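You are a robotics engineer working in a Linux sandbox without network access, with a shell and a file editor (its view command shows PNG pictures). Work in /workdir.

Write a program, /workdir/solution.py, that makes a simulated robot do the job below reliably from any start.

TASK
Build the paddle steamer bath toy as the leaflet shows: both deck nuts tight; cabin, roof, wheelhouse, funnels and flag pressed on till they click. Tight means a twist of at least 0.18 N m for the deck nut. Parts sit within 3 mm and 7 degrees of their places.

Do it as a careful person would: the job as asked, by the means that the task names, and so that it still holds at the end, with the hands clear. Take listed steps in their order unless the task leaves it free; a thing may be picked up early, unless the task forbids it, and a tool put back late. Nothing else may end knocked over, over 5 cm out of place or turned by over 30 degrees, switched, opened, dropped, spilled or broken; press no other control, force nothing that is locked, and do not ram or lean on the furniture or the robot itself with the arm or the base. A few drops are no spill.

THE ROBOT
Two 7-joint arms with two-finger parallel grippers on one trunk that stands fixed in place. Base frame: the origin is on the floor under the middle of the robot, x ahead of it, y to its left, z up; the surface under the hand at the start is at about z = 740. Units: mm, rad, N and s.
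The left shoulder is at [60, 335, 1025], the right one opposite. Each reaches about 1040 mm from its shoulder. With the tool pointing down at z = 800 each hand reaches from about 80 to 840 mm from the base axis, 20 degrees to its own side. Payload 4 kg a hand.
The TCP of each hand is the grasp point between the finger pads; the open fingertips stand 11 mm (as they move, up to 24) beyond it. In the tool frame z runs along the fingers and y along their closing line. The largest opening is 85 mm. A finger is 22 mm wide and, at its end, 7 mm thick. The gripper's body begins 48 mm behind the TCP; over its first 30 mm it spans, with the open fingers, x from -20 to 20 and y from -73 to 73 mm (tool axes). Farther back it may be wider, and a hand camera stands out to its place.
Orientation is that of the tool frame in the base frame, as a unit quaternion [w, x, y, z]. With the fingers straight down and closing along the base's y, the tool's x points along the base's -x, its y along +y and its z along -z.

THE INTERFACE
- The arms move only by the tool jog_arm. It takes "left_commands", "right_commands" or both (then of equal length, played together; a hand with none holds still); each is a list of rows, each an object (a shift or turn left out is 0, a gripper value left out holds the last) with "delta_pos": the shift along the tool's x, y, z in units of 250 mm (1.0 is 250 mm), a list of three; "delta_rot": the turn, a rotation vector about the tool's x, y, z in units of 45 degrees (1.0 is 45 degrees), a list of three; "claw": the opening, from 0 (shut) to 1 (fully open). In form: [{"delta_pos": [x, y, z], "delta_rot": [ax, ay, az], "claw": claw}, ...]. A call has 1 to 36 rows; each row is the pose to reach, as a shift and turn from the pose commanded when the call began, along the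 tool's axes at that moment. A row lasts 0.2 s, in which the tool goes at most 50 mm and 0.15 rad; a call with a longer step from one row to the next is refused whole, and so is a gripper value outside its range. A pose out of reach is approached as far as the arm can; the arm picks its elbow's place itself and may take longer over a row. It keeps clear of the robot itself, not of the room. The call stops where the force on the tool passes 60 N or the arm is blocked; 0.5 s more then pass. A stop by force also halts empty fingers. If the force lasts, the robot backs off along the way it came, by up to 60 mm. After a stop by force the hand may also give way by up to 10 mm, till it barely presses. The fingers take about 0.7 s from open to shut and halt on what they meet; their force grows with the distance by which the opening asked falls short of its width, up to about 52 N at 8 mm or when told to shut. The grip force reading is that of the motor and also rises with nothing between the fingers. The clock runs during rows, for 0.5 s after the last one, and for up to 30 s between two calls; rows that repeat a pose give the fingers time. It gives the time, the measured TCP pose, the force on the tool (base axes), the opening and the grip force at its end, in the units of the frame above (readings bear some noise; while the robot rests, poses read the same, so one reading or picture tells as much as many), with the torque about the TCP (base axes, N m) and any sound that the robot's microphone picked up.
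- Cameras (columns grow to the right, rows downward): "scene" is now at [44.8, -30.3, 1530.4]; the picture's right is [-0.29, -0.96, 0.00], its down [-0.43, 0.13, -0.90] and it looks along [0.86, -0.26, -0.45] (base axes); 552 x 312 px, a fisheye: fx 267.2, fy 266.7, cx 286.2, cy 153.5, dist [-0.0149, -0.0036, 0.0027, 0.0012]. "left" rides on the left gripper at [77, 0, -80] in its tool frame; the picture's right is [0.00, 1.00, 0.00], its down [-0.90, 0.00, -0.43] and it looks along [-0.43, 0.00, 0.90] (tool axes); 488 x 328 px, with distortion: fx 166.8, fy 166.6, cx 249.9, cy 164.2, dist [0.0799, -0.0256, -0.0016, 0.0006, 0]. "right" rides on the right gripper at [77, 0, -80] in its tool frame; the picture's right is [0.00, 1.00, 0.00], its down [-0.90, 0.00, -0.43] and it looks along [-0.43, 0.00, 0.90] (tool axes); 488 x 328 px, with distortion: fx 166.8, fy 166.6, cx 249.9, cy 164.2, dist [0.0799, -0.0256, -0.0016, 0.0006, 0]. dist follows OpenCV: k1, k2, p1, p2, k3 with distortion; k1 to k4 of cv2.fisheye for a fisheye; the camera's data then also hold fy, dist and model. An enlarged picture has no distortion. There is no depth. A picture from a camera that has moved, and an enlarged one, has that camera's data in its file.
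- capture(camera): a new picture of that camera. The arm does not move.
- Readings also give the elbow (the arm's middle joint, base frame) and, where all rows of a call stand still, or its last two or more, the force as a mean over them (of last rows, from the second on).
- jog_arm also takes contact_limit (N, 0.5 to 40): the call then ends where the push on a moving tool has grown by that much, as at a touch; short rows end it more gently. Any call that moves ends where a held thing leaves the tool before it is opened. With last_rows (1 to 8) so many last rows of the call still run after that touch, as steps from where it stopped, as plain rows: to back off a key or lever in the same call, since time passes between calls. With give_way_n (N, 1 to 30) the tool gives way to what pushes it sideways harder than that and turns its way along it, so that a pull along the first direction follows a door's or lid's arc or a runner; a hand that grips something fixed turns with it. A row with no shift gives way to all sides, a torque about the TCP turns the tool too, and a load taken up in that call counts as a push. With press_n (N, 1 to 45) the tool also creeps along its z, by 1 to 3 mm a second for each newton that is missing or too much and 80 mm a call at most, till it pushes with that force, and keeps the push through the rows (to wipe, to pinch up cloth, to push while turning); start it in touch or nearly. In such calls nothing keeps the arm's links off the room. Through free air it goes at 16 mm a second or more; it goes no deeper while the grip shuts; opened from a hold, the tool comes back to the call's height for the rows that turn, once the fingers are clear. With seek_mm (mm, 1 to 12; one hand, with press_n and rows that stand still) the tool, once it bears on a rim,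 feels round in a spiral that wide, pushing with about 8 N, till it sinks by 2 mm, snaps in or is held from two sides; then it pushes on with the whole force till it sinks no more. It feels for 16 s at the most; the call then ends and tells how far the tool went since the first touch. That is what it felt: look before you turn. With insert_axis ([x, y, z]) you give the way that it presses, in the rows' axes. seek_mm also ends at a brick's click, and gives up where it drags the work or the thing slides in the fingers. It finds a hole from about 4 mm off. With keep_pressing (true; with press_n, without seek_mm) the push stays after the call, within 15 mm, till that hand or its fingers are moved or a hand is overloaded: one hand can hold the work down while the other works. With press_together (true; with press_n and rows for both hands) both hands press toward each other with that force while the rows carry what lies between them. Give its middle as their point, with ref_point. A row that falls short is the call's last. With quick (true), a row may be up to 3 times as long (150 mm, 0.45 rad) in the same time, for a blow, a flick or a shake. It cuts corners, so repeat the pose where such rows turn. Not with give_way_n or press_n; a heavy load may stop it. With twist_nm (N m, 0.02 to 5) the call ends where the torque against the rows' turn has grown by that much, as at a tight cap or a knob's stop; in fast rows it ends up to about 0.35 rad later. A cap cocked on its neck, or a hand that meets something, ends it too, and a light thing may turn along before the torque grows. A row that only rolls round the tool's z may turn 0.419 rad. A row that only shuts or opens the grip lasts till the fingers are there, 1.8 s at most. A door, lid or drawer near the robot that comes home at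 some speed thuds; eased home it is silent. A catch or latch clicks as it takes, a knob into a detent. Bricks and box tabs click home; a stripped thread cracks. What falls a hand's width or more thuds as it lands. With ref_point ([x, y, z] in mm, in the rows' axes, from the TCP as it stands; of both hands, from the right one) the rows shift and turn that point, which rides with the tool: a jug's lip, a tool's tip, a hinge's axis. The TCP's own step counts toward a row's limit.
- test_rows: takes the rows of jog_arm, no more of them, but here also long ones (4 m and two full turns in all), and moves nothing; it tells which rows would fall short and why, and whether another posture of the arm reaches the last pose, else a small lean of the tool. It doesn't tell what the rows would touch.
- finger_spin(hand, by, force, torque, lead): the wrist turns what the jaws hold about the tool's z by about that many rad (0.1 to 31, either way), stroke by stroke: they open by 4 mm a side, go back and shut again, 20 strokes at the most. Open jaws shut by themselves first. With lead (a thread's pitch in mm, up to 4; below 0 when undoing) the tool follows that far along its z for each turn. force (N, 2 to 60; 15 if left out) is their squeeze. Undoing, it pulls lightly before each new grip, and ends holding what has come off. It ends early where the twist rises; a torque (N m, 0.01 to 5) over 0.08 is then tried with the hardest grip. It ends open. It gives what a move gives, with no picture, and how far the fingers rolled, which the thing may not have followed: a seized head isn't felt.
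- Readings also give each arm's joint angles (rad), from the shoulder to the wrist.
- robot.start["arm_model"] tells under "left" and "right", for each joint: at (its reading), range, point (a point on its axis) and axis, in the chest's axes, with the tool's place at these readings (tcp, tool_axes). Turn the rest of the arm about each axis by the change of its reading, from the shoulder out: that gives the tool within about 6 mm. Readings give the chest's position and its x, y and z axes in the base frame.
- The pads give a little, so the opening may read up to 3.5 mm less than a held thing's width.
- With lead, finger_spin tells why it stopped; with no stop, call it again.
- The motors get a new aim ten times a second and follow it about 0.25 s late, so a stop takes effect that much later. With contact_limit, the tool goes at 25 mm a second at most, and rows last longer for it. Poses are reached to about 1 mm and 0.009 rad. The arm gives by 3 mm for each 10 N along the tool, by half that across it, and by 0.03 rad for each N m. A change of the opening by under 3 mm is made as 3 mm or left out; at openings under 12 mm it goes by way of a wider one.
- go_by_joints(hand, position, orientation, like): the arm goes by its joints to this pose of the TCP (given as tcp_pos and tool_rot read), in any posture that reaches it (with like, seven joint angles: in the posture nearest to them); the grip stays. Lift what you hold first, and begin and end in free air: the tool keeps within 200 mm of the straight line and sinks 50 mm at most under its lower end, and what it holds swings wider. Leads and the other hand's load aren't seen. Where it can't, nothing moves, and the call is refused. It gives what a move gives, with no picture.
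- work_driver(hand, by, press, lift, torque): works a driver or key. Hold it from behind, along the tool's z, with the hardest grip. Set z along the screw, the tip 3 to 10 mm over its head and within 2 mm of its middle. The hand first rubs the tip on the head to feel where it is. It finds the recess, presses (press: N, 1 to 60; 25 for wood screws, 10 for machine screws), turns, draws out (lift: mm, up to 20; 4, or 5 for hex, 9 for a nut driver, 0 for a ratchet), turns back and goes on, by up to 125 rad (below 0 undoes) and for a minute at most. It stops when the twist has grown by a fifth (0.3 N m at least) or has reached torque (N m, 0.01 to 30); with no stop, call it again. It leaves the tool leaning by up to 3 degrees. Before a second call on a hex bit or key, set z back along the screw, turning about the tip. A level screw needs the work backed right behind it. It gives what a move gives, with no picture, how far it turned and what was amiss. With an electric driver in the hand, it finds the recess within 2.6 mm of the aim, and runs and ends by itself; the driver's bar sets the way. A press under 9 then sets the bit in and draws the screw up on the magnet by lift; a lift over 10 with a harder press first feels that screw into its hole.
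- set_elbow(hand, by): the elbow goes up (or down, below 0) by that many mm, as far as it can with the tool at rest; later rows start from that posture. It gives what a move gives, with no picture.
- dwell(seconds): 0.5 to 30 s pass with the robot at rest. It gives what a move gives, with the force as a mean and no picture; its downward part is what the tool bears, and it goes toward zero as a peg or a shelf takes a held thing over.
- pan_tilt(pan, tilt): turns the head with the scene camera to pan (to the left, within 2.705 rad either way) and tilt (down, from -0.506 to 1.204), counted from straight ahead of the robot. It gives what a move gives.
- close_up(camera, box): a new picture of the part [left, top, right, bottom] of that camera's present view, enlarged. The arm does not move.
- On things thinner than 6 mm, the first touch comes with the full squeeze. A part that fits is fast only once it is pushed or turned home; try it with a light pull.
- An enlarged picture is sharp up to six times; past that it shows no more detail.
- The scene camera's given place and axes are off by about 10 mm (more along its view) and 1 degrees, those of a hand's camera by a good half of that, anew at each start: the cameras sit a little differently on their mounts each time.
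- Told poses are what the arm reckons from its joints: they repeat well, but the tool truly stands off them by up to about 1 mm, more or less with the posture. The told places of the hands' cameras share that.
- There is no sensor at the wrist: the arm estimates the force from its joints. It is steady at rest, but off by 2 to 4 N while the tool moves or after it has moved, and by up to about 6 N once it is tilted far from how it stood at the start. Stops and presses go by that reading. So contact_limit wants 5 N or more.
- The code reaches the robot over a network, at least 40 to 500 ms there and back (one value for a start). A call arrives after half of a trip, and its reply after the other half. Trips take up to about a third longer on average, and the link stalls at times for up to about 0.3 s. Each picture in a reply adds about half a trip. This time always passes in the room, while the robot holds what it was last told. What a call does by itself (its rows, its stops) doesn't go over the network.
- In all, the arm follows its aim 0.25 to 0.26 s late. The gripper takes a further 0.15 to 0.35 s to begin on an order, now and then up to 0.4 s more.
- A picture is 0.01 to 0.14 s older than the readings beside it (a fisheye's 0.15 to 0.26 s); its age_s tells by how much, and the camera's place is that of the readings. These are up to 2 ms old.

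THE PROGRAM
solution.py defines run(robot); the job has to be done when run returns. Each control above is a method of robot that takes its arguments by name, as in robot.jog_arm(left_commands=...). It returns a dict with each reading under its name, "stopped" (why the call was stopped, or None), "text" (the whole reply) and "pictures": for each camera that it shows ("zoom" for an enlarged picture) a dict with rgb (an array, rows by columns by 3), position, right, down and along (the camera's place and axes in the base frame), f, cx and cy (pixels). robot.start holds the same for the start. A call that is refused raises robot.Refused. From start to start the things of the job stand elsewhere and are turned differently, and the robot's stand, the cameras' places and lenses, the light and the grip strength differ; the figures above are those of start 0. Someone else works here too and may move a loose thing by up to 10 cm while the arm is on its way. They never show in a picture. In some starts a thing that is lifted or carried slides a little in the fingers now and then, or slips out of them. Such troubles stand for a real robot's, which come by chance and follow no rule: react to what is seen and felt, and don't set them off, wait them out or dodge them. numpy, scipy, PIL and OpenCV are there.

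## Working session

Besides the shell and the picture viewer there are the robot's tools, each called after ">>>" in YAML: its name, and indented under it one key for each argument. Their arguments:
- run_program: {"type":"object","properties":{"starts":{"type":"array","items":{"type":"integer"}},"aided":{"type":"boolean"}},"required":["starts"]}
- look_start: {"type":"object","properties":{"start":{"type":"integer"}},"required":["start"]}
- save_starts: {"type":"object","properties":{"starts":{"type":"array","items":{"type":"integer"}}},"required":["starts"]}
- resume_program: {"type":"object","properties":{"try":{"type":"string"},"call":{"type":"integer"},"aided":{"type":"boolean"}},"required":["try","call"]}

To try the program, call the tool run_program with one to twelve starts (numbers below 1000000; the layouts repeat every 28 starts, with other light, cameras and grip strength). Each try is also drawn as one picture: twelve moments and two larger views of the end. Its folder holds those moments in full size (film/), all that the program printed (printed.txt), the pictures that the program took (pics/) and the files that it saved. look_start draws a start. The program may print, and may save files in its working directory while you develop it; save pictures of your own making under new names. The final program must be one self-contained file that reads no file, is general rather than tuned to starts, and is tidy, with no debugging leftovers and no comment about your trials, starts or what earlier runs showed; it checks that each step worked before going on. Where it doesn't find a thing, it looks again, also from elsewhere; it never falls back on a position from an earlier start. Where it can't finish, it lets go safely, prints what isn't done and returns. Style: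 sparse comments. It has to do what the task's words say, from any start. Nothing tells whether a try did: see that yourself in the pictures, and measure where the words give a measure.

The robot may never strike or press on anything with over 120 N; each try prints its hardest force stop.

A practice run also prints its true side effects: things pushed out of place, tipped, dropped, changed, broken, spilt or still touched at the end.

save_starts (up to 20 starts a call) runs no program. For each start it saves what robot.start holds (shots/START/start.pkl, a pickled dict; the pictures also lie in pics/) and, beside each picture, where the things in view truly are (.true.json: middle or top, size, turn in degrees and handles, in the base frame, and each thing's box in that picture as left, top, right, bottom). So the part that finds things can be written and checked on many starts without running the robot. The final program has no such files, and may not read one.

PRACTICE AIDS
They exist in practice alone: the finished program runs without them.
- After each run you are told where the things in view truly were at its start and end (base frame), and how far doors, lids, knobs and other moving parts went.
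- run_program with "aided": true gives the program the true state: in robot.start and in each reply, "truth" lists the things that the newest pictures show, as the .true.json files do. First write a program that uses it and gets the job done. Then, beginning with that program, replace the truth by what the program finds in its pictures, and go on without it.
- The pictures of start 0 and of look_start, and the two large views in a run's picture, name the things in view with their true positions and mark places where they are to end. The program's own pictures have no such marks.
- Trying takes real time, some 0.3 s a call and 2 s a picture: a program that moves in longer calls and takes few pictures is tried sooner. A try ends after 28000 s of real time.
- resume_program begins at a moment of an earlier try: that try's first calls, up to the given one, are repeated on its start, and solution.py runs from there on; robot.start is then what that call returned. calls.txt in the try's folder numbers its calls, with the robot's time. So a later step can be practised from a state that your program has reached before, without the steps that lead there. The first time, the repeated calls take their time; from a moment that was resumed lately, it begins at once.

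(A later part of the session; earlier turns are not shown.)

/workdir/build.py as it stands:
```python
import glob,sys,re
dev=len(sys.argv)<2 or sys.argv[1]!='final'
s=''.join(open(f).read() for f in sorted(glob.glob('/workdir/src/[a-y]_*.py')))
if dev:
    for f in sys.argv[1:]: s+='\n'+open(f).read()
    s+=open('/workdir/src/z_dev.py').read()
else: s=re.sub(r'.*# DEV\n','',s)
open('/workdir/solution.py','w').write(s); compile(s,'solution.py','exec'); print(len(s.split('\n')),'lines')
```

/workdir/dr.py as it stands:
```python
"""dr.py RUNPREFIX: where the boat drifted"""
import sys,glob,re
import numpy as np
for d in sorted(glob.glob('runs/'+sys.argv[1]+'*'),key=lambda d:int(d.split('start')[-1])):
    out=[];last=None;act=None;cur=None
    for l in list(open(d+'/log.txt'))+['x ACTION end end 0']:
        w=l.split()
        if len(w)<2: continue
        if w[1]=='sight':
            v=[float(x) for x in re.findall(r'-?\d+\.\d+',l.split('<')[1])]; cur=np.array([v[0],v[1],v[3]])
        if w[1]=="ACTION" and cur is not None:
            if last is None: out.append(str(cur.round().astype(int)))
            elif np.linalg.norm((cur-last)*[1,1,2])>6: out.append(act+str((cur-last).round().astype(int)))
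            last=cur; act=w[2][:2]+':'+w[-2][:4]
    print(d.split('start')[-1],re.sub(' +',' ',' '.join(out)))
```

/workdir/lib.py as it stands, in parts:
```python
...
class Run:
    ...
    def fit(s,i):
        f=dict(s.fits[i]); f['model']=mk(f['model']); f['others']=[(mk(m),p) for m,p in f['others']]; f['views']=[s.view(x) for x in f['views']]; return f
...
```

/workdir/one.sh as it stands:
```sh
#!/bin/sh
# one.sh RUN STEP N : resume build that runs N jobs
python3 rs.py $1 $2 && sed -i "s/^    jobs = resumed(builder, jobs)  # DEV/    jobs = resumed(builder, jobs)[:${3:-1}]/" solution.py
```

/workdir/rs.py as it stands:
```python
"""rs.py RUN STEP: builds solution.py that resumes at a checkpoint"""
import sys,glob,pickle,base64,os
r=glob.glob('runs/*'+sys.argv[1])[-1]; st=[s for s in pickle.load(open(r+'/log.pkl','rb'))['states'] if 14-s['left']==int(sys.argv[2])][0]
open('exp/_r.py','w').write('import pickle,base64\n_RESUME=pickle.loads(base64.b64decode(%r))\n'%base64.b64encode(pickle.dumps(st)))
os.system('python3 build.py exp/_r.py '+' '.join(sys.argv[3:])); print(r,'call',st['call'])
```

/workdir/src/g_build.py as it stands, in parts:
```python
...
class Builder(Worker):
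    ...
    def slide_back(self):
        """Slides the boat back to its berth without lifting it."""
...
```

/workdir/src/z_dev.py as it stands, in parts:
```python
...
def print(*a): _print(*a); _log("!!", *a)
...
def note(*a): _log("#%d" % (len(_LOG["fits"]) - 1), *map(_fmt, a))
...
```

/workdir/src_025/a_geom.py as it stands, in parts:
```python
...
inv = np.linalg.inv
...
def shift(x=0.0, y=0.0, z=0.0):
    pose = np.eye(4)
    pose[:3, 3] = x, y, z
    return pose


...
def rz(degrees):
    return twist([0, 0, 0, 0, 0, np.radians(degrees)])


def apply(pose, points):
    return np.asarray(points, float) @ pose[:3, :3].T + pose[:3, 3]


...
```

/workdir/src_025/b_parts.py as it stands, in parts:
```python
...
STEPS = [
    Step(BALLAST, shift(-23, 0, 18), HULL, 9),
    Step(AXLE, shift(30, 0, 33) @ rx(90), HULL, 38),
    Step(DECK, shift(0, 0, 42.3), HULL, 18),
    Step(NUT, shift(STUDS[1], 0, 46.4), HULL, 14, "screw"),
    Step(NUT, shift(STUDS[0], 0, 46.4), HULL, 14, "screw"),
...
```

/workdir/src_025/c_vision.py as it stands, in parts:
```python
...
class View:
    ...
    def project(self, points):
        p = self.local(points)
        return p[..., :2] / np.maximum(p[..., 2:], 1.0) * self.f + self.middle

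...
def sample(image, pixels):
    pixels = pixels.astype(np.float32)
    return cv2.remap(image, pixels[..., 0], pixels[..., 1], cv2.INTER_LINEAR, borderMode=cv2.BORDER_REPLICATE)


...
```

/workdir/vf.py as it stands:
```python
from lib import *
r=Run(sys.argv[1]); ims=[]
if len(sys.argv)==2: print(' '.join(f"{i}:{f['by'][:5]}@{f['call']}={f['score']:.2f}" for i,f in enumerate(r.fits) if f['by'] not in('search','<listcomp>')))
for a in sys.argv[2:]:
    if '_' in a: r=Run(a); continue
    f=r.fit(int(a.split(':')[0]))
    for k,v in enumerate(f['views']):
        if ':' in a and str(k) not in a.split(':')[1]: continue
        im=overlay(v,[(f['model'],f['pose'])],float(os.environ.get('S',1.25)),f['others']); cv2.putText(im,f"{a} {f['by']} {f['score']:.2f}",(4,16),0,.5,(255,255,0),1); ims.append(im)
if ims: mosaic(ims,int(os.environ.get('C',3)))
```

>>> resume_program:
  try: "025_start171"
  call: 465

```text
start 171: the program ran to its end; ended at 1346 s after 115 calls; force stops 0; side effects: none; picture: runs/027_start171/film.png
truly, at the start (base frame, mm): steamer hull middle [698.0, 144.0, 770.0], turned -55.0 degrees; ballast block middle [577.0, 367.0, 757.0], turned -90.0 degrees; paddle wheel axle middle [713.0, 395.0, 773.0], turned -89.0 degrees; steamer deck middle [665.0, 506.0, 754.0], turned 1.0 degrees; steamer mast middle [725.0, -298.0, 793.0], turned -90.0 degrees; lookout basket middle [630.0, -52.0, 747.0], turned 115.0 degrees; steamer rudder middle [560.0, -294.0, 751.0], turned 58.0 degrees; deck nut middle [577.0, -128.0, 752.0], turned -90.0 degrees; deck nut middle [582.0, -207.0, 752.0], turned 93.0 degrees; steamer cabin middle [775.0, -220.0, 762.0], turned 84.0 degrees; cabin roof middle [705.0, -158.0, 754.0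], turned -90.0 degrees; steamer wheelhouse middle [979.0, -176.0, 753.0], turned 46.0 degrees; steamer funnel middle [722.0, -58.0, 751.0], turned 108.0 degrees; steamer funnel middle [631.0, -253.0, 755.0], turned -146.0 degrees; mast flag middle [678.0, -251.0, 748.0], turned -19.0 degrees; green toy tray middle [685.0, -210.0, 760.0], turned -90.0 degrees
truly, at the end (base frame, mm): steamer hull middle [579.0, 117.0, 770.0], turned -106.0 degrees; ballast block middle [588.0, 147.0, 758.0], turned -106.0 degrees; paddle wheel axle middle [573.0, 96.0, 773.0], turned -106.0 degrees; steamer deck middle [581.0, 124.0, 792.0], turned -106.0 degrees; steamer mast middle [725.0, -298.0, 793.0], turned -90.0 degrees; lookout basket middle [630.0, -52.0, 747.0], turned 115.0 degrees; steamer rudder middle [562.0, -293.0, 751.0], turned 53.0 degrees; deck nut middle [553.0, 27.0, 795.0], turned -32.0 degrees; deck nut middle [601.0, 194.0, 795.0], turned 70.0 degrees; steamer cabin middle [577.0, 110.0, 805.0], turned 74.0 degrees; cabin roof middle [577.0, 110.0, 828.0], turned -106.0 degrees; steamer wheelhouse middle [586.0, 142.0, 841.0], turned 74.0 degrees; steamer funnel middle [577.0, 108.0, 850.0], turned -163.0 degrees; steamer funnel middle [568.0, 77.0, 850.0], turned -165.0 degrees; mast flag middle [678.0, -252.0, 748.0], turned -19.0 degrees
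The steamer is built.
```

```bash
cd /workdir && python3 st.py 027; grep "plan " runs/027*/log.txt | cut -c1-170; ./one.sh 025_start152 12 3
```

```text
171 L3 | funn H#9(0.85 2mm 0d) pr *32 | funn stage *12 S2.45 [The steamer is built.]
#-1 plan funnel right True 8.62 23 37 37 [722.4 -53.5 772.3 0.01 -0.01 0.00 17.58] [589.0 90.8 850.7 1.36 0.79 0.00 120.4]
#5 plan funnel right True 8.50 23 37 37 [722.4 -58.5 773.4 -0.00 0.00 0.00 17.85] [589.0 90.8 850.7 1.36 0.79 0.00 120.4]
#30 plan spot to press on left True 0.01 0 14 14 [578.1 108.8 907.4 -0.00 0.00 -0.00 0.00] [578.1 108.8 907.4 -0.00 0.00 -0.00 0.00]
#31 plan spot to press on left True -0.39 0 14 14 [578.7 109.5 907.5 -0.00 0.00 -0.00 0.00] [578.7 109.5 907.5 -0.00 0.00 -0.00 0.00]
#35 plan funnel right False 9.63 44 58 58 [628.1 -253.4 766.0 0.00 0.00 0.00 34.4] [632.0 -150.0 768.1 -0.00 -0.00 -0.00 -100.6]
#40 plan funnel right False 9.18 44 58 58 [631.2 -252.7 779.3 0.00 0.00 0.00 34.2] [632.0 -150.0 779.7 0.00 0.00 0.00 34.2]
#48 plan funnel right True 2.06 23 37 37 [631.9 -150.6 774.1 0.00 0.00 0.00 124.0] [573.6 62.1 850.7 1.52 0.41 0.00 105.1]
#54 plan funnel right True 1.67 23 37 37 [632.5 -150.2 773.8 -0.00 -0.00 -0.00 124.2] [573.6 62.1 850.7 1.52 0.41 0.00 105.1]
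1955 lines
runs/025_start152 call 655
```

```bash
cd /workdir && nproc && free -m && cat > exp/slide.py <<'EOF'

_install = Builder.install
def _dev_install(self, step):
    k = int(abs(self.link.robot.start["left_tcp_pos"][0]) * 10 + abs(self.link.robot.start["right_tcp_pos"][1]) * 10) % 14
    if step is STEPS[k] and not getattr(self, "_slid", 0):
        self._slid = 1; berth = self.bench.berth
        note("ACTION slide_test", k)
        try:
            self.bench.berth = shift(12, 0) @ berth @ rz(9.5); self.slide_back()
        finally: self.bench.berth = berth
        note("SLID", inv(berth) @ self.bench.boat.pose)
    return _install(self, step)
Builder.install = _dev_install
EOF
python3 build.py exp/slide.py; ls -la --time-style=full-iso runs/027_start171 | head; ls -la --time-style=full-iso runs/027_start171/pics | sed -n '4p;$p'
```

```text
2
               total        used        free      shared  buff/cache   available
Mem:            3987         401        3598          13         223        3585
Swap:              0           0           0
1966 lines
total 8784
drwxr-xr-x  4 agent agent    4096 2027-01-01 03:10:14.069399117 +0000 .
drwxr-xr-x 80 agent agent    4096 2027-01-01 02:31:01.709299898 +0000 ..
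-rw-r--r--  1 agent agent   11994 1970-01-01 00:00:00.000000000 +0000 calls.txt
drwxr-xr-x  2 agent agent    4096 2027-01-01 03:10:14.041399115 +0000 film
-rw-r--r--  1 agent agent 1629070 1970-01-01 00:00:00.000000000 +0000 film.png
-rw-r--r--  1 agent agent 7204902 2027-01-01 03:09:37.469397573 +0000 log.pkl
-rw-r--r--  1 agent agent    9054 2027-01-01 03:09:37.469397573 +0000 log.txt
drwxr-xr-x  2 agent agent    4096 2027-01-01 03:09:25.720862639 +0000 pics
-rw-r--r--  1 agent agent      22 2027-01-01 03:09:26.249397100 +0000 printed.txt
-rw-r--r-- 1 agent agent    195 1970-01-01 00:00:00.000000000 +0000 511_zoom.json
-rw-r--r-- 1 agent agent 223356 1970-01-01 00:00:00.000000000 +0000 627_zoom.png
```

>>> run_program:
  starts: [159,160,161,163,164,165,166,167]

```text
start 159: the program ran to its end; ended at 1658 s after 839 calls; force stops 0; side effects: none; picture: runs/028_start159/film.png
truly, at the start (base frame, mm): steamer hull middle [657.0, 8.0, 770.0], turned 113.0 degrees; ballast block middle [597.0, 282.0, 757.0], turned -88.0 degrees; paddle wheel axle middle [745.0, 285.0, 773.0], turned -88.0 degrees; steamer deck middle [695.0, 395.0, 754.0], turned 2.0 degrees; steamer mast middle [725.0, -398.0, 793.0], turned -90.0 degrees; lookout basket middle [577.0, -344.0, 751.0], turned -90.0 degrees; steamer rudder middle [637.0, -400.0, 749.0], turned 159.0 degrees; deck nut middle [571.0, -234.0, 752.0], turned -102.0 degrees; deck nut middle [577.0, -286.0, 752.0], turned -90.0 degrees; steamer cabin middle [788.0, -258.0, 762.0], turned -90.0 degrees; cabin roof middle [705.0, -258.0, 754.0], turned -90.0 degrees; steamer wheelhouse middle [884.0, -304.0, 753.0], turned 112.0 degrees; steamer funnel middle [635.0, -228.0, 766.0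], turned -90.0 degrees; steamer funnel middle [711.0, -346.0, 755.0], turned 60.0 degrees; mast flag middle [671.0, -179.0, 744.0], turned -179.0 degrees; grey toy tray middle [698.0, 343.0, 745.0], turned -88.0 degrees
truly, at the end (base frame, mm): steamer hull middle [583.0, 13.0, 770.0], turned -91.0 degrees; ballast block middle [583.0, 44.0, 758.0], turned -91.0 degrees; paddle wheel axle middle [581.0, -9.0, 773.0], turned 89.0 degrees; steamer deck middle [582.0, 21.0, 792.0], turned -91.0 degrees; steamer mast middle [584.0, 132.0, 836.0], turned -154.0 degrees; lookout basket middle [584.0, 132.0, 854.0], turned -138.0 degrees; steamer rudder middle [580.0, -139.0, 771.0], turned -90.0 degrees; deck nut middle [584.0, 93.0, 795.0], turned 37.0 degrees; deck nut middle [581.0, -81.0, 795.0], turned -162.0 degrees; steamer cabin middle [582.0, 6.0, 805.0], turned -91.0 degrees; cabin roof middle [582.0, 6.0, 828.0], turned -91.0 degrees; steamer wheelhouse middle [582.0, 39.0, 841.0], turned 89.0 degrees; steamer funnel middle [582.0, 4.0, 850.0], turned 163.0 degrees; steamer funnel middle [581.0, -28.0, 850.0], turned 177.0 degrees; mast flag middle [584.0, 122.0, 880.0], turned -91.0 degrees
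The steamer is built.

start 160: the program ran to its end; ended at 1714 s after 876 calls; force stops 0; side effects: none; picture: runs/028_start160/film.png
truly, at the start (base frame, mm): steamer hull middle [680.0, 104.0, 770.0], turned -15.0 degrees; ballast block middle [585.0, 254.0, 753.0], turned -6.0 degrees; paddle wheel axle middle [704.0, 316.0, 771.0], turned 34.0 degrees; steamer deck middle [675.0, 474.0, 754.0], turned 0.0 degrees; steamer mast middle [725.0, -298.0, 793.0], turned -90.0 degrees; lookout basket middle [577.0, -244.0, 751.0], turned -90.0 degrees; steamer rudder middle [644.0, -286.0, 749.0], turned -12.0 degrees; deck nut middle [571.0, -119.0, 752.0], turned 17.0 degrees; deck nut middle [578.0, -200.0, 752.0], turned -20.0 degrees; steamer cabin middle [788.0, -158.0, 762.0], turned -90.0 degrees; cabin roof middle [705.0, -158.0, 754.0], turned -90.0 degrees; steamer wheelhouse middle [861.0, -221.0, 753.0], turned 174.0 degrees; steamer funnel middle [644.0, -109.0, 755.0], turned -85.0 degrees; steamer funnel middle [670.0, -59.0, 751.0], turned -111.0 degrees; mast flag middle [749.0, -242.0, 748.0], turned 16.0 degrees; grey toy tray middle [676.0, 422.0, 745.0], turned -90.0 degrees
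truly, at the end (base frame, mm): steamer hull middle [612.0, 87.0, 770.0], turned -121.0 degrees; ballast block middle [628.0, 113.0, 758.0], turned 59.0 degrees; paddle wheel axle middle [600.0, 68.0, 773.0], turned -121.0 degrees; steamer deck middle [617.0, 93.0, 792.0], turned -121.0 degrees; steamer mast middle [675.0, 189.0, 836.0], turned -113.0 degrees; lookout basket middle [675.0, 189.0, 854.0], turned -141.0 degrees; steamer rudder middle [532.0, -43.0, 771.0], turned -123.0 degrees; deck nut middle [563.0, 7.0, 795.0], turned 99.0 degrees; deck nut middle [653.0, 155.0, 795.0], turned -128.0 degrees; steamer cabin middle [609.0, 81.0, 805.0], turned -121.0 degrees; cabin roof middle [609.0, 81.0, 828.0], turned -121.0 degrees; steamer wheelhouse middle [626.0, 109.0, 841.0], turned -121.0 degrees; steamer funnel middle [591.0, 52.0, 850.0], turned -149.0 degrees; steamer funnel middle [608.0, 79.0, 850.0], turned 180.0 degrees; mast flag middle [670.0, 181.0, 880.0], turned -122.0 degrees
The steamer is built.

start 161: the program ran to its end; ended at 1823 s after 841 calls; force stops 0; side effects: none; picture: runs/028_start161/film.png
truly, at the start (base frame, mm): steamer hull middle [665.0, -64.0, 770.0], turned -22.0 degrees; ballast block middle [586.0, 226.0, 757.0], turned 84.0 degrees; paddle wheel axle middle [737.0, 232.0, 771.0], turned 34.0 degrees; steamer deck middle [674.0, 368.0, 754.0], turned 7.0 degrees; steamer mast middle [715.0, -398.0, 793.0], turned -91.0 degrees; lookout basket middle [572.0, -275.0, 751.0], turned 174.0 degrees; steamer rudder middle [584.0, -333.0, 750.0], turned -131.0 degrees; deck nut middle [597.0, -206.0, 752.0], turned 51.0 degrees; deck nut middle [665.0, -394.0, 752.0], turned -40.0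 degrees; steamer cabin middle [781.0, -260.0, 762.0], turned -91.0 degrees; cabin roof middle [698.0, -258.0, 754.0], turned -91.0 degrees; steamer wheelhouse middle [886.0, -322.0, 753.0], turned 101.0 degrees; steamer funnel middle [753.0, -340.0, 755.0], turned 103.0 degrees; steamer funnel middle [695.0, -338.0, 755.0], turned -138.0 degrees; mast flag middle [609.0, -280.0, 748.0], turned 10.0 degrees; green toy tray middle [677.0, -309.0, 760.0], turned -91.0 degrees
truly, at the end (base frame, mm): steamer hull middle [608.0, 1.0, 770.0], turned -123.0 degrees; ballast block middle [625.0, 28.0, 758.0], turned -123.0 degrees; paddle wheel axle middle [596.0, -17.0, 773.0], turned 57.0 degrees; steamer deck middle [612.0, 7.0, 792.0], turned -123.0 degrees; steamer mast middle [673.0, 101.0, 836.0], turned -146.0 degrees; lookout basket middle [673.0, 101.0, 854.0], turned 92.0 degrees; steamer rudder middle [526.0, -127.0, 771.0], turned -123.0 degrees; deck nut middle [651.0, 69.0, 795.0], turned -12.0 degrees; deck nut middle [557.0, -78.0, 795.0], turned -102.0 degrees; steamer cabin middle [604.0, -5.0, 805.0], turned 57.0 degrees; cabin roof middle [604.0, -5.0, 828.0], turned -123.0 degrees; steamer wheelhouse middle [622.0, 23.0, 841.0], turned 57.0 degrees; steamer funnel middle [585.0, -34.0, 850.0], turned -168.0 degrees; steamer funnel middle [603.0, -7.0, 850.0], turned 176.0 degrees; mast flag middle [668.0, 93.0, 880.0], turned -124.0 degrees
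The steamer is built.

start 163: the program ran to its end; ended at 529 s after 264 calls; force stops 0; side effects: none; picture: runs/028_start163/film.png
truly, at the start (base frame, mm): steamer hull middle [690.0, -14.0, 770.0], turned -75.0 degrees; ballast block middle [614.0, 251.0, 757.0], turned 137.0 degrees; paddle wheel axle middle [729.0, 258.0, 773.0], turned -84.0 degrees; steamer deck middle [672.0, 365.0, 754.0], turned 6.0 degrees; steamer mast middle [717.0, -400.0, 793.0], turned -89.0 degrees; lookout basket middle [567.0, -350.0, 751.0], turned -89.0 degrees; steamer rudder middle [613.0, -396.0, 749.0], turned 37.0 degrees; deck nut middle [584.0, -262.0, 752.0], turned 98.0 degrees; deck nut middle [574.0, -149.0, 748.0], turned 133.0 degrees; steamer cabin middle [871.0, -328.0, 758.0], turned 121.0 degrees; cabin roof middle [730.0, -295.0, 754.0], turned 6.0 degrees; steamer wheelhouse middle [786.0, -358.0, 757.0], turned -164.0 degrees; steamer funnel middle [705.0, -226.0, 755.0], turned -8.0 degrees; steamer funnel middle [615.0, -332.0, 755.0], turned 162.0 degrees; mast flag middle [665.0, -353.0, 748.0], turned -89.0 degrees; green toy tray middle [674.0, -313.0, 760.0], turned -89.0 degrees
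truly, at the end (base frame, mm): steamer hull middle [629.0, 16.0, 770.0], turned -74.0 degrees; ballast block middle [620.0, 46.0, 758.0], turned -74.0 degrees; paddle wheel axle middle [635.0, -5.0, 773.0], turned -74.0 degrees; steamer deck middle [672.0, 365.0, 754.0], turned 6.0 degrees; steamer mast middle [717.0, -400.0, 793.0], turned -89.0 degrees; lookout basket middle [567.0, -350.0, 751.0], turned -89.0 degrees; steamer rudder middle [613.0, -396.0, 749.0], turned 37.0 degrees; deck nut middle [584.0, -262.0, 752.0], turned 98.0 degrees; deck nut middle [574.0, -149.0, 748.0], turned 133.0 degrees; steamer cabin middle [871.0, -328.0, 758.0], turned 121.0 degrees; cabin roof middle [730.0, -295.0, 754.0], turned 6.0 degrees; steamer wheelhouse middle [786.0, -358.0, 757.0], turned -164.0 degrees; steamer funnel middle [705.0, -226.0, 755.0], turned -8.0 degrees; steamer funnel middle [615.0, -332.0, 755.0], turned 162.0 degrees; mast flag middle [665.0, -353.0, 748.0], turned -89.0 degrees
Trying again: the deck is not where it was
Trying again: the deck is nowhere to be seen
Trying again: the deck is nowhere to be seen
Stopped: the deck is nowhere to be seen. Not done: deck, deck nut, deck nut, cabin, cabin roof, wheelhouse, funnel, funnel, mast, lookout basket, flag, rudder, last check of the catches.

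start 164: the program ran to its end; ended at 2053 s after 906 calls; force stops 0; side effects: none; picture: runs/028_start164/film.png
truly, at the start (base frame, mm): steamer hull middle [655.0, 1.0, 770.0], turned 23.0 degrees; ballast block middle [580.0, 157.0, 753.0], turned 169.0 degrees; paddle wheel axle middle [741.0, 274.0, 773.0], turned -89.0 degrees; steamer deck middle [692.0, 385.0, 754.0], turned 1.0 degrees; steamer mast middle [725.0, -398.0, 793.0], turned -90.0 degrees; lookout basket middle [567.0, -220.0, 751.0], turned -71.0 degrees; steamer rudder middle [622.0, -355.0, 749.0], turned -76.0 degrees; deck nut middle [606.0, -145.0, 748.0], turned 64.0 degrees; deck nut middle [577.0, -286.0, 752.0], turned -90.0 degrees; steamer cabin middle [788.0, -258.0, 762.0], turned -90.0 degrees; cabin roof middle [705.0, -258.0, 754.0], turned -90.0 degrees; steamer wheelhouse middle [863.0, -284.0, 753.0], turned -17.0 degrees; steamer funnel middle [624.0, -212.0, 755.0], turned 89.0 degrees; steamer funnel middle [624.0, -267.0, 755.0], turned -51.0 degrees; mast flag middle [662.0, -333.0, 748.0], turned 31.0 degrees; green toy tray middle [685.0, -310.0, 760.0], turned -90.0 degrees
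truly, at the end (base frame, mm): steamer hull middle [607.0, 12.0, 770.0], turned -120.0 degrees; ballast block middle [622.0, 39.0, 758.0], turned 60.0 degrees; paddle wheel axle middle [595.0, -7.0, 773.0], turned -120.0 degrees; steamer deck middle [611.0, 18.0, 792.0], turned -120.0 degrees; steamer mast middle [666.0, 115.0, 836.0], turned -8.0 degrees; lookout basket middle [666.0, 115.0, 854.0], turned -124.0 degrees; steamer rudder middle [531.0, -120.0, 771.0], turned -119.0 degrees; deck nut middle [560.0, -69.0, 795.0], turned 2.0 degrees; deck nut middle [647.0, 81.0, 795.0], turned 138.0 degrees; steamer cabin middle [603.0, 5.0, 805.0], turned -120.0 degrees; cabin roof middle [603.0, 5.0, 828.0], turned -120.0 degrees; steamer wheelhouse middle [620.0, 34.0, 841.0], turned 60.0 degrees; steamer funnel middle [586.0, -24.0, 850.0], turned -166.0 degrees; steamer funnel middle [602.0, 3.0, 850.0], turned -180.0 degrees; mast flag middle [661.0, 107.0, 880.0], turned -121.0 degrees
The steamer is built.

start 165: the program ran to its end; ended at 1844 s after 909 calls; force stops 0; side effects: none; picture: runs/028_start165/film.png
truly, at the start (base frame, mm): steamer hull middle [714.0, 26.0, 770.0], turned -87.0 degrees; ballast block middle [596.0, 165.0, 753.0], turned 124.0 degrees; paddle wheel axle middle [730.0, 266.0, 771.0], turned -169.0 degrees; steamer deck middle [658.0, 402.0, 754.0], turned 5.0 degrees; steamer mast middle [725.0, -398.0, 793.0], turned -90.0 degrees; lookout basket middle [681.0, -397.0, 751.0], turned -139.0 degrees; steamer rudder middle [568.0, -129.0, 745.0], turned 145.0 degrees; deck nut middle [612.0, -344.0, 752.0], turned -124.0 degrees; deck nut middle [594.0, -287.0, 752.0], turned 106.0 degrees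; steamer cabin middle [788.0, -258.0, 762.0], turned -90.0 degrees; cabin roof middle [705.0, -258.0, 754.0], turned -90.0 degrees; steamer wheelhouse middle [900.0, -378.0, 753.0], turned -97.0 degrees; steamer funnel middle [670.0, -159.0, 751.0], turned -110.0 degrees; steamer funnel middle [635.0, -284.0, 766.0], turned -90.0 degrees; mast flag middle [741.0, -346.0, 748.0], turned 151.0 degrees; grey toy tray middle [663.0, 350.0, 745.0], turned -85.0 degrees
truly, at the end (base frame, mm): steamer hull middle [606.0, 25.0, 770.0], turned -120.0 degrees; ballast block middle [621.0, 52.0, 758.0], turned 60.0 degrees; paddle wheel axle middle [596.0, 6.0, 773.0], turned 60.0 degrees; steamer deck middle [610.0, 32.0, 792.0], turned -120.0 degrees; steamer mast middle [666.0, 129.0, 836.0], turned 48.0 degrees; lookout basket middle [667.0, 129.0, 854.0], turned 16.0 degrees; steamer rudder middle [530.0, -107.0, 771.0], turned -120.0 degrees; deck nut middle [559.0, -56.0, 795.0], turned -108.0 degrees; deck nut middle [646.0, 95.0, 795.0], turned 160.0 degrees; steamer cabin middle [603.0, 19.0, 805.0], turned -120.0 degrees; cabin roof middle [603.0, 19.0, 828.0], turned -120.0 degrees; steamer wheelhouse middle [619.0, 47.0, 841.0], turned -120.0 degrees; steamer funnel middle [585.0, -10.0, 850.0], turned -165.0 degrees; steamer funnel middle [602.0, 17.0, 850.0], turned -150.0 degrees; mast flag middle [661.0, 121.0, 880.0], turned -121.0 degrees
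The steamer is built.

start 166: the program ran to its end; ended at 1689 s after 856 calls; force stops 0; side effects: none; picture: runs/028_start166/film.png
truly, at the start (base frame, mm): steamer hull middle [680.0, 4.0, 770.0], turned -8.0 degrees; ballast block middle [575.0, 154.0, 753.0], turned -100.0 degrees; paddle wheel axle middle [743.0, 282.0, 773.0], turned -87.0 degrees; steamer deck middle [691.0, 391.0, 754.0], turned 3.0 degrees; steamer mast middle [724.0, -389.0, 793.0], turned -94.0 degrees; lookout basket middle [580.0, -326.0, 751.0], turned -94.0 degrees; steamer rudder middle [598.0, -379.0, 771.0], turned -4.0 degrees; deck nut middle [587.0, -210.0, 752.0], turned -94.0 degrees; deck nut middle [584.0, -268.0, 752.0], turned -94.0 degrees; steamer cabin middle [796.0, -253.0, 762.0], turned -94.0 degrees; cabin roof middle [713.0, -248.0, 754.0], turned -94.0 degrees; steamer wheelhouse middle [857.0, -379.0, 753.0], turned -36.0 degrees; steamer funnel middle [706.0, -339.0, 755.0], turned -159.0 degrees; steamer funnel middle [632.0, -209.0, 755.0], turned -126.0 degrees; mast flag middle [661.0, -325.0, 748.0], turned 56.0 degrees; green toy tray middle [690.0, -299.0, 760.0], turned -94.0 degrees
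truly, at the end (base frame, mm): steamer hull middle [614.0, -15.0, 770.0], turned -121.0 degrees; ballast block middle [630.0, 11.0, 758.0], turned 59.0 degrees; paddle wheel axle middle [603.0, -34.0, 773.0], turned -121.0 degrees; steamer deck middle [618.0, -9.0, 792.0], turned -121.0 degrees; steamer mast middle [676.0, 87.0, 836.0], turned -126.0 degrees; lookout basket middle [675.0, 87.0, 854.0], turned -18.0 degrees; steamer rudder middle [536.0, -146.0, 771.0], turned -120.0 degrees; deck nut middle [565.0, -96.0, 795.0], turned 124.0 degrees; deck nut middle [655.0, 53.0, 795.0], turned -162.0 degrees; steamer cabin middle [610.0, -22.0, 805.0], turned -121.0 degrees; cabin roof middle [610.0, -22.0, 828.0], turned -121.0 degrees; steamer wheelhouse middle [627.0, 7.0, 841.0], turned 59.0 degrees; steamer funnel middle [593.0, -51.0, 850.0], turned 179.0 degrees; steamer funnel middle [609.0, -23.0, 850.0], turned 133.0 degrees; mast flag middle [670.0, 79.0, 880.0], turned -122.0 degrees
Trying again: the fingers missed the wheelhouse
The steamer is built.

start 167: the program ran to its end; ended at 1678 s after 833 calls; force stops 0; side effects: none; picture: runs/028_start167/film.png
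truly, at the start (base frame, mm): steamer hull middle [675.0, -78.0, 770.0], turned -4.0 degrees; ballast block middle [571.0, 105.0, 753.0], turned 23.0 degrees; paddle wheel axle middle [698.0, 140.0, 771.0], turned -17.0 degrees; steamer deck middle [673.0, 337.0, 754.0], turned -6.0 degrees; steamer mast middle [725.0, -448.0, 793.0], turned -90.0 degrees; lookout basket middle [660.0, -444.0, 751.0], turned -93.0 degrees; steamer rudder middle [598.0, -446.0, 771.0], turned 0.0 degrees; deck nut middle [577.0, -278.0, 752.0], turned -90.0 degrees; deck nut middle [609.0, -207.0, 748.0], turned -157.0 degrees; steamer cabin middle [882.0, -391.0, 758.0], turned -58.0 degrees; cabin roof middle [705.0, -308.0, 754.0], turned -90.0 degrees; steamer wheelhouse middle [774.0, -384.0, 757.0], turned -99.0 degrees; steamer funnel middle [671.0, -205.0, 751.0], turned -36.0 degrees; steamer funnel middle [636.0, -303.0, 755.0], turned -63.0 degrees; mast flag middle [643.0, -264.0, 748.0], turned -156.0 degrees; grey toy tray middle [669.0, 285.0, 745.0], turned -96.0 degrees
truly, at the end (base frame, mm): steamer hull middle [586.0, -53.0, 770.0], turned -106.0 degrees; ballast block middle [595.0, -23.0, 758.0], turned -106.0 degrees; paddle wheel axle middle [581.0, -75.0, 773.0], turned -106.0 degrees; steamer deck middle [589.0, -46.0, 792.0], turned -106.0 degrees; steamer mast middle [620.0, 62.0, 836.0], turned -49.0 degrees; lookout basket middle [620.0, 62.0, 854.0], turned 118.0 degrees; steamer rudder middle [545.0, -200.0, 771.0], turned -107.0 degrees; deck nut middle [608.0, 24.0, 795.0], turned -113.0 degrees; deck nut middle [561.0, -144.0, 795.0], turned -42.0 degrees; steamer cabin middle [585.0, -60.0, 805.0], turned 74.0 degrees; cabin roof middle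 [585.0, -60.0, 828.0], turned -106.0 degrees; steamer wheelhouse middle [594.0, -29.0, 841.0], turned 74.0 degrees; steamer funnel middle [585.0, -62.0, 850.0], turned 178.0 degrees; steamer funnel middle [576.0, -93.0, 850.0], turned -166.0 degrees; mast flag middle [617.0, 52.0, 880.0], turned -106.0 degrees
Trying again: the fingers missed the flag
The steamer is built.
```

```bash
cd /workdir && python3 st.py 028; python3 dr.py 028; grep -H "SLID\|slide_test" runs/028*/log.txt | cut -c14-120
```

```text
159 L19 H#44(0.61 2mm 1d) | bloc | axle | deck | nut sc sl | nut sc | cabi stage H#211(0.69 2mm 5d) pr *32 | roof H#259(0.82 2mm 0d) *20 | whee H#296(0.96 2mm 0d) pr *45 | funn pr *32 | funn pr *32 | mast | bask | flag H#431(0.74 0mm 5d) ri pr *20 | rudd H#470(0.85 0mm 3d) ri [The steamer is built.]
160 L20 | bloc sl | axle | deck | nut sc | nut sc | cabi pr *45 | roof H#272(0.95 3mm 0d) pr *32 | whee *20 | funn pr *20 | funn pr *20 | mast | bask | flag ri pr *20 | rudd stage H#490(0.91 3mm 1d) ri [The steamer is built.]
161 L21 sl ..| cabi pr *32 | roof H#279(0.88 3mm 0d) pr *32 | whee *20 | funn S2.75 pr *32 | funn pr *32 | mast | bask | flag ri pr *20 | rudd H#486(0.92 1mm 7d) ri [The steamer is built.]
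163 L23 | bloc | axle | deck [deck is not where it was] | deck [deck is nowhere to be seen] | deck [deck is nowhere to be seen] | deck [Stopped: deck is nowhere to be seen. Not done: deck, deck nu]
164 L24 ..| cabi stage *20 | roof H#263(0.89 3mm 0d) pr *32 | whee H#294(0.75 2mm 0d) *20 | funn S1.70 pr *32 | funn pr *20 | mast | bask sl | flag stage ri pr * | rudd stage H#511(0.87 3mm 1d) H#523(0.81 0mm 5d) ri [The steamer is built.]
165 L25 ..| cabi stage pr *32 | roof H#294(0.91 3mm 0d) pr *32 | whee pr *32 | funn *20 | funn pr *20 | mast sl | bask | flag stage ri * | rudd stage H#517(0.95 4mm 1d) ri ri [The steamer is built.]
166 L26 ..| cabi stage H#187(0.65 3mm 5d) pr *32 | roof H#242(0.90 3mm 0d) pr *32 sl | whee stage [fingers missed wheelhouse] | whee H#299(0.86 4mm 0d) pr *32 | funn pr *20 | funn S2.70 pr *20 | mast | bask | flag ri pr *20 | rudd [The steamer is built.]
167 L27 ..| cabi pr *45 | roof H#220(0.78 3mm 1d) *20 sl | whee pr *32 | funn pr *20 | funn pr *20 | mast | bask H#384(0.96 2mm 0d) S-1.89 | flag stage [fingers missed flag] | flag ri pr *20 | rudd [The steamer is built.]
159 [580 16 -90]
160 [ 610 94 -120]
161 [ 613 7 -120]
163 [627 21 -74]
164 [ 613 17 -120]
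165 [ 610 30 -120] sl:slid[-1 2 3]
166 [ 618 -9 -120]
167 [ 589 -47 -105]
t159/log.txt:#156 ACTION slide_test 4
t159/log.txt:#158 SLID <-0.3 12.0 -0.2 r -0.1 0.0 9.7>
t160/log.txt:#74 ACTION slide_test 1
t160/log.txt:#76 SLID <-6.1 10.0 -0.2 r -0.0 0.1 8.7>
t161/log.txt:#51 ACTION slide_test 0
t161/log.txt:#53 SLID <-6.4 11.1 0.0 r -0.0 -0.0 9.6>
t164/log.txt:#442 ACTION slide_test 12
t164/log.txt:#444 SLID <-6.4 10.8 0.5 r 0.1 0.1 9.0>
t165/log.txt:#438 ACTION slide_test 11
t165/log.txt:#440 SLID <-5.9 10.2 0.3 r -0.2 0.2 9.5>
t166/log.txt:#265 ACTION slide_test 7
t166/log.txt:#267 SLID <-5.7 10.3 0.0 r -0.0 -0.1 9.3>
t167/log.txt:#238 ACTION slide_test 7
t167/log.txt:#240 SLID <-3.3 11.6 0.1 r 0.0 0.2 9.5>
```

```bash
cd /workdir; grep -n "mount\|head\|spot deck [0-9]\|spot deck$\|!!" runs/028_start163/log.txt | cut -c1-200 | head -50
```

```text
12:#9 mount right <0.9 -0.3 3.1 r 0.1 0.6 0.4> <688.9 -7.0 740.0 h -75.4 0.0 0.0> rms 0.21 [1.01 1.00 0.99]
20:#13 mount left <0.7 -5.9 -4.6 r 0.2 -0.3 -0.3> <687.9 -7.0 740.0 h -74.9 0.0 0.0> rms 0.16 [0.87 1.02 1.15]
22:#15 head <0.0 -2.2 3.9 r 0.3 -0.0 1.8> [1.01 1.00 0.99] 0.86
26:#24 spot deck 0.75 0.97 <673.7 364.9 743.6 r -1.0 -0.1 5.8>
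182:#117 spot deck 0.33 1.00 <671.8 363.7 744.0 r -0.7 0.2 5.8>
183:#118 spot deck 0.31 1.00 <671.7 363.8 743.9 r -0.7 0.2 5.8>
184:!! Trying again: the deck is not where it was
188:#120 spot deck
191:#121 spot deck 0.24 0.90 <460.4 -429.5 740.0 h -90.3 0.4 106.7>
193:#121 spot deck
195:#122 spot deck 0.24 0.73 <460.3 -261.1 740.0 h -90.3 0.0 127.3>
197:#122 spot deck
200:#123 spot deck 0.25 0.94 <459.5 -36.7 740.0 h 90.0 0.2 133.7>
202:#123 spot deck
204:#124 spot deck 0.26 0.78 <459.2 344.4 740.1 h 90.0 0.5 -117.9>
206:#124 spot deck
208:#127 spot deck 0.36 0.84 <671.9 363.4 743.9 r -0.4 -0.8 6.1>
210:#127 spot deck
211:!! Trying again: the deck is nowhere to be seen
215:#129 spot deck
218:#130 spot deck 0.23 0.94 <538.6 -467.9 740.0 h -90.3 0.1 -13.1>
220:#130 spot deck
222:#131 spot deck 0.24 0.81 <460.4 -224.7 740.0 h 89.7 0.3 147.5>
224:#131 spot deck
227:#133 spot deck 0.25 0.94 <459.3 -33.6 740.1 h 90.0 0.0 134.3>
229:#133 spot deck
231:#135 spot deck 0.28 0.73 <447.2 327.9 739.9 h 90.2 0.3 -140.8>
233:#136 spot deck 0.38 0.81 <702.0 368.3 744.0 h -174.1 0.2 10.2>
235:#137 spot deck 0.09 0.87 <470.3 455.9 740.0 h 104.9 0.2 -1.8>
237:#137 spot deck
238:!! Trying again: the deck is nowhere to be seen
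242:#139 spot deck
245:#141 spot deck 0.25 0.94 <538.8 -474.4 740.1 h -90.1 0.3 85.9>
247:#141 spot deck
249:#142 spot deck 0.25 0.67 <459.6 -305.8 740.0 h 89.8 0.4 100.8>
251:#142 spot deck
254:#143 spot deck 0.25 0.94 <459.3 -33.7 740.1 h 90.0 0.1 -16.5>
256:#143 spot deck
258:#145 spot deck 0.18 0.72 <481.8 321.6 740.0 h 101.9 0.3 108.4>
260:#145 spot deck
262:#146 spot deck 0.09 0.84 <473.0 446.9 739.9 h 104.8 0.1 -106.5>
264:#146 spot deck
265:!! Stopped: the deck is nowhere to be seen. Not done: deck, deck nut, deck nut, cabin, cabin roof, wheelhouse, funnel, funnel, mast, lookout basket, flag, rudder, last check of the catches.
```

```bash
cd /workdir && python3 vf.py 028_start163 117 127 10 && cat lib.py && python3 - <<'EOF'
from lib import *
r=Run('028_start163')
f=r.fit(117); v=f['views'][0]
for p in [(0,0,16),(-60,20,4),(80,30,4),(0,70,0),(0,-70,0),(-60,-60,0)]:
    print(p, sample(v.rgb, v.project(apply(f['pose'],[p]))[None])[0,0].round(), v.src[2])
EOF
```

```text
import glob,pickle,json,sys,time,os
os.environ['OPENBLAS_NUM_THREADS']='1'
for _f in sorted(glob.glob('/workdir/src/[a-y]_*.py')): exec(compile(open(_f).read(),_f,'exec'))
np.set_printoptions(precision=2,suppress=True,linewidth=200)
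def overlay(v,items,s=2,others=()):
    im=cv2.resize(np.clip(v.rgb,0,255).astype('u1'),None,fx=s,fy=s,interpolation=cv2.INTER_CUBIC)
    for m,pose in items:
        i,o=m.edges_seen(apply(inv(pose),v.pose[:3,3])); w=apply(pose,m.points[i]); w=w[v.shows(w,others)]
        for q in (v.project(w)+.5)*s-.5: cv2.circle(im,tuple(np.round(q*8).astype(int)),6,(255,0,255) if m.solids[0][0]!='red' else (0,255,255),-1,cv2.LINE_AA,3)
    return im
def mosaic(ims,cols,name='/workdir/pics/m.png'):
    h=max(i.shape[0] for i in ims);w=max(i.shape[1] for i in ims);M=np.zeros((h*((len(ims)+cols-1)//cols),w*cols,3),'u1')
    for k,i in enumerate(ims): M[k//cols*h:k//cols*h+i.shape[0],k%cols*w:k%cols*w+i.shape[1]]=i
    cv2.imwrite(name,M[...,::-1])
def truth(layout):
    seen={}
    for c in ['scene','left','right']:
        for t in json.load(open(f'/workdir/shots/{layout%28}/pics/000_{c}.true.json'))['things']:
            if 'centre' in t: seen[(t['name'],tuple(t['centre']))]=t
    return list(seen.values())
def zooms(run):
    out=[]
    for f in sorted(glob.glob(run+'/pics/*_zoom.json')):
        out.append(f)
    return out
def load(f):
    p=json.load(open(f)); p['rgb']=cv2.imread(f[:-5]+'.png')[...,::-1].copy(); return p
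def note(*a): pass
def pano(run):
    if os.path.exists(run+'/survey.pkl'):
        T=pickle.load(open(run+'/survey.pkl','rb'))['tiles']; return stitch([T[1],T[0],T[2]],1150)
    return stitch([load(f) for f in zooms(run)[:3]],1150)
def mk(d):
    m=Model.__new__(Model); m.__dict__=dict(d); m.__dict__.setdefault('cores',m.points); m.__dict__.setdefault('fillets',0*m.points[:,:1]); return m
class Run:
    def __init__(s,run):
        s.run=glob.glob('/workdir/runs/*'+run)[-1] if not os.path.exists(run) else run; s.fits=pickle.load(open(s.run+'/log.pkl','rb'))['fits']; s.z=zooms(s.run)
    def view(s,src):
        v=View(pano(s.run) if src[0] is None else stitch([load(s.z[i]) for i in src[0]],1150) if isinstance(src[0],list) else load(s.z[src[0]]),src[1],src[2]); v.blockers=[(mk(m),p) for m,p in src[3]]; v.tool=v.told@inv(HAND_CAMERA); return v
    def fit(s,i):
        f=dict(s.fits[i]); f['model']=mk(f['model']); f['others']=[(mk(m),p) for m,p in f['others']]; f['views']=[s.view(x) for x in f['views']]; return f
class R0: start=dict(pictures=dict(left=0,right=0,scene=0),left_tcp_pos=[250,520,1000],right_tcp_pos=[250,-520,1000],left_tool_rot=[0,0,1,0],right_tool_rot=[0,0,1,0],left_opening=85,right_opening=85)
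def true_pose(kind,t):
    R=rz(t['yaw'])@(rx(90) if t['tilt']>45 or kind is AXLE else np.eye(4))
    return shift(*t['centre'])@R@shift(*-kind.model.centre)
def true_bench(k):
    w=Builder(R0); b=w.bench; tr=truth(k); last=lambda n:n.split()[-1]
    for t in tr:
        if 'tray' in t['name']: b.trays['grey' in t['name']].pose=shift(*t['centre'][:2],740)@rz(wrap(2*(t['yaw']+90))/2)
        if 'leaflet' in t['name']: b.leaflet.pose=shift(*t['centre'][:2],740)@rz(t['yaw']+90)@shift(-95)
        if 'hull' in t['name']: b.boat.pose=true_pose(HULL,t)
    if b.trays[0].pose is None: t=[t for t in tr if last(t['name'])=='mast'][0]; b.trays[0].pose=shift(*t['centre'][:2],740)@rz(t['yaw']+90)@shift(-40,88)
    if b.trays[1].pose is None: b.trays[1].pose=shift(682,b.trays[0].pose[1,3]+645,740)
    mid=b.trays[0].pose[1,3]+320; b.area=np.array([504,1080,mid-586,mid+586])
    if b.leaflet.pose is None: b.leaflet.pose=shift(865,mid,740)
    for t in tr:
        p=next((p for p in b.loose if p.pose is None and last(p.kind.name)==last(t['name'])),None)
        if p:
            p.pose=true_pose(p.kind,t); s=p.kind.settled(p.pose,b.floor(p.centre))
            if abs(apply(s,p.kind.model.centre)[2]-t['centre'][2])<1.6 and not(p.kind is RUDDER and t['tilt']<45): p.pose=s
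    return wTraceback (most recent call last):
  File "<stdin>", line 5, in <module>
AttributeError: 'View' object has no attribute 'src'
```

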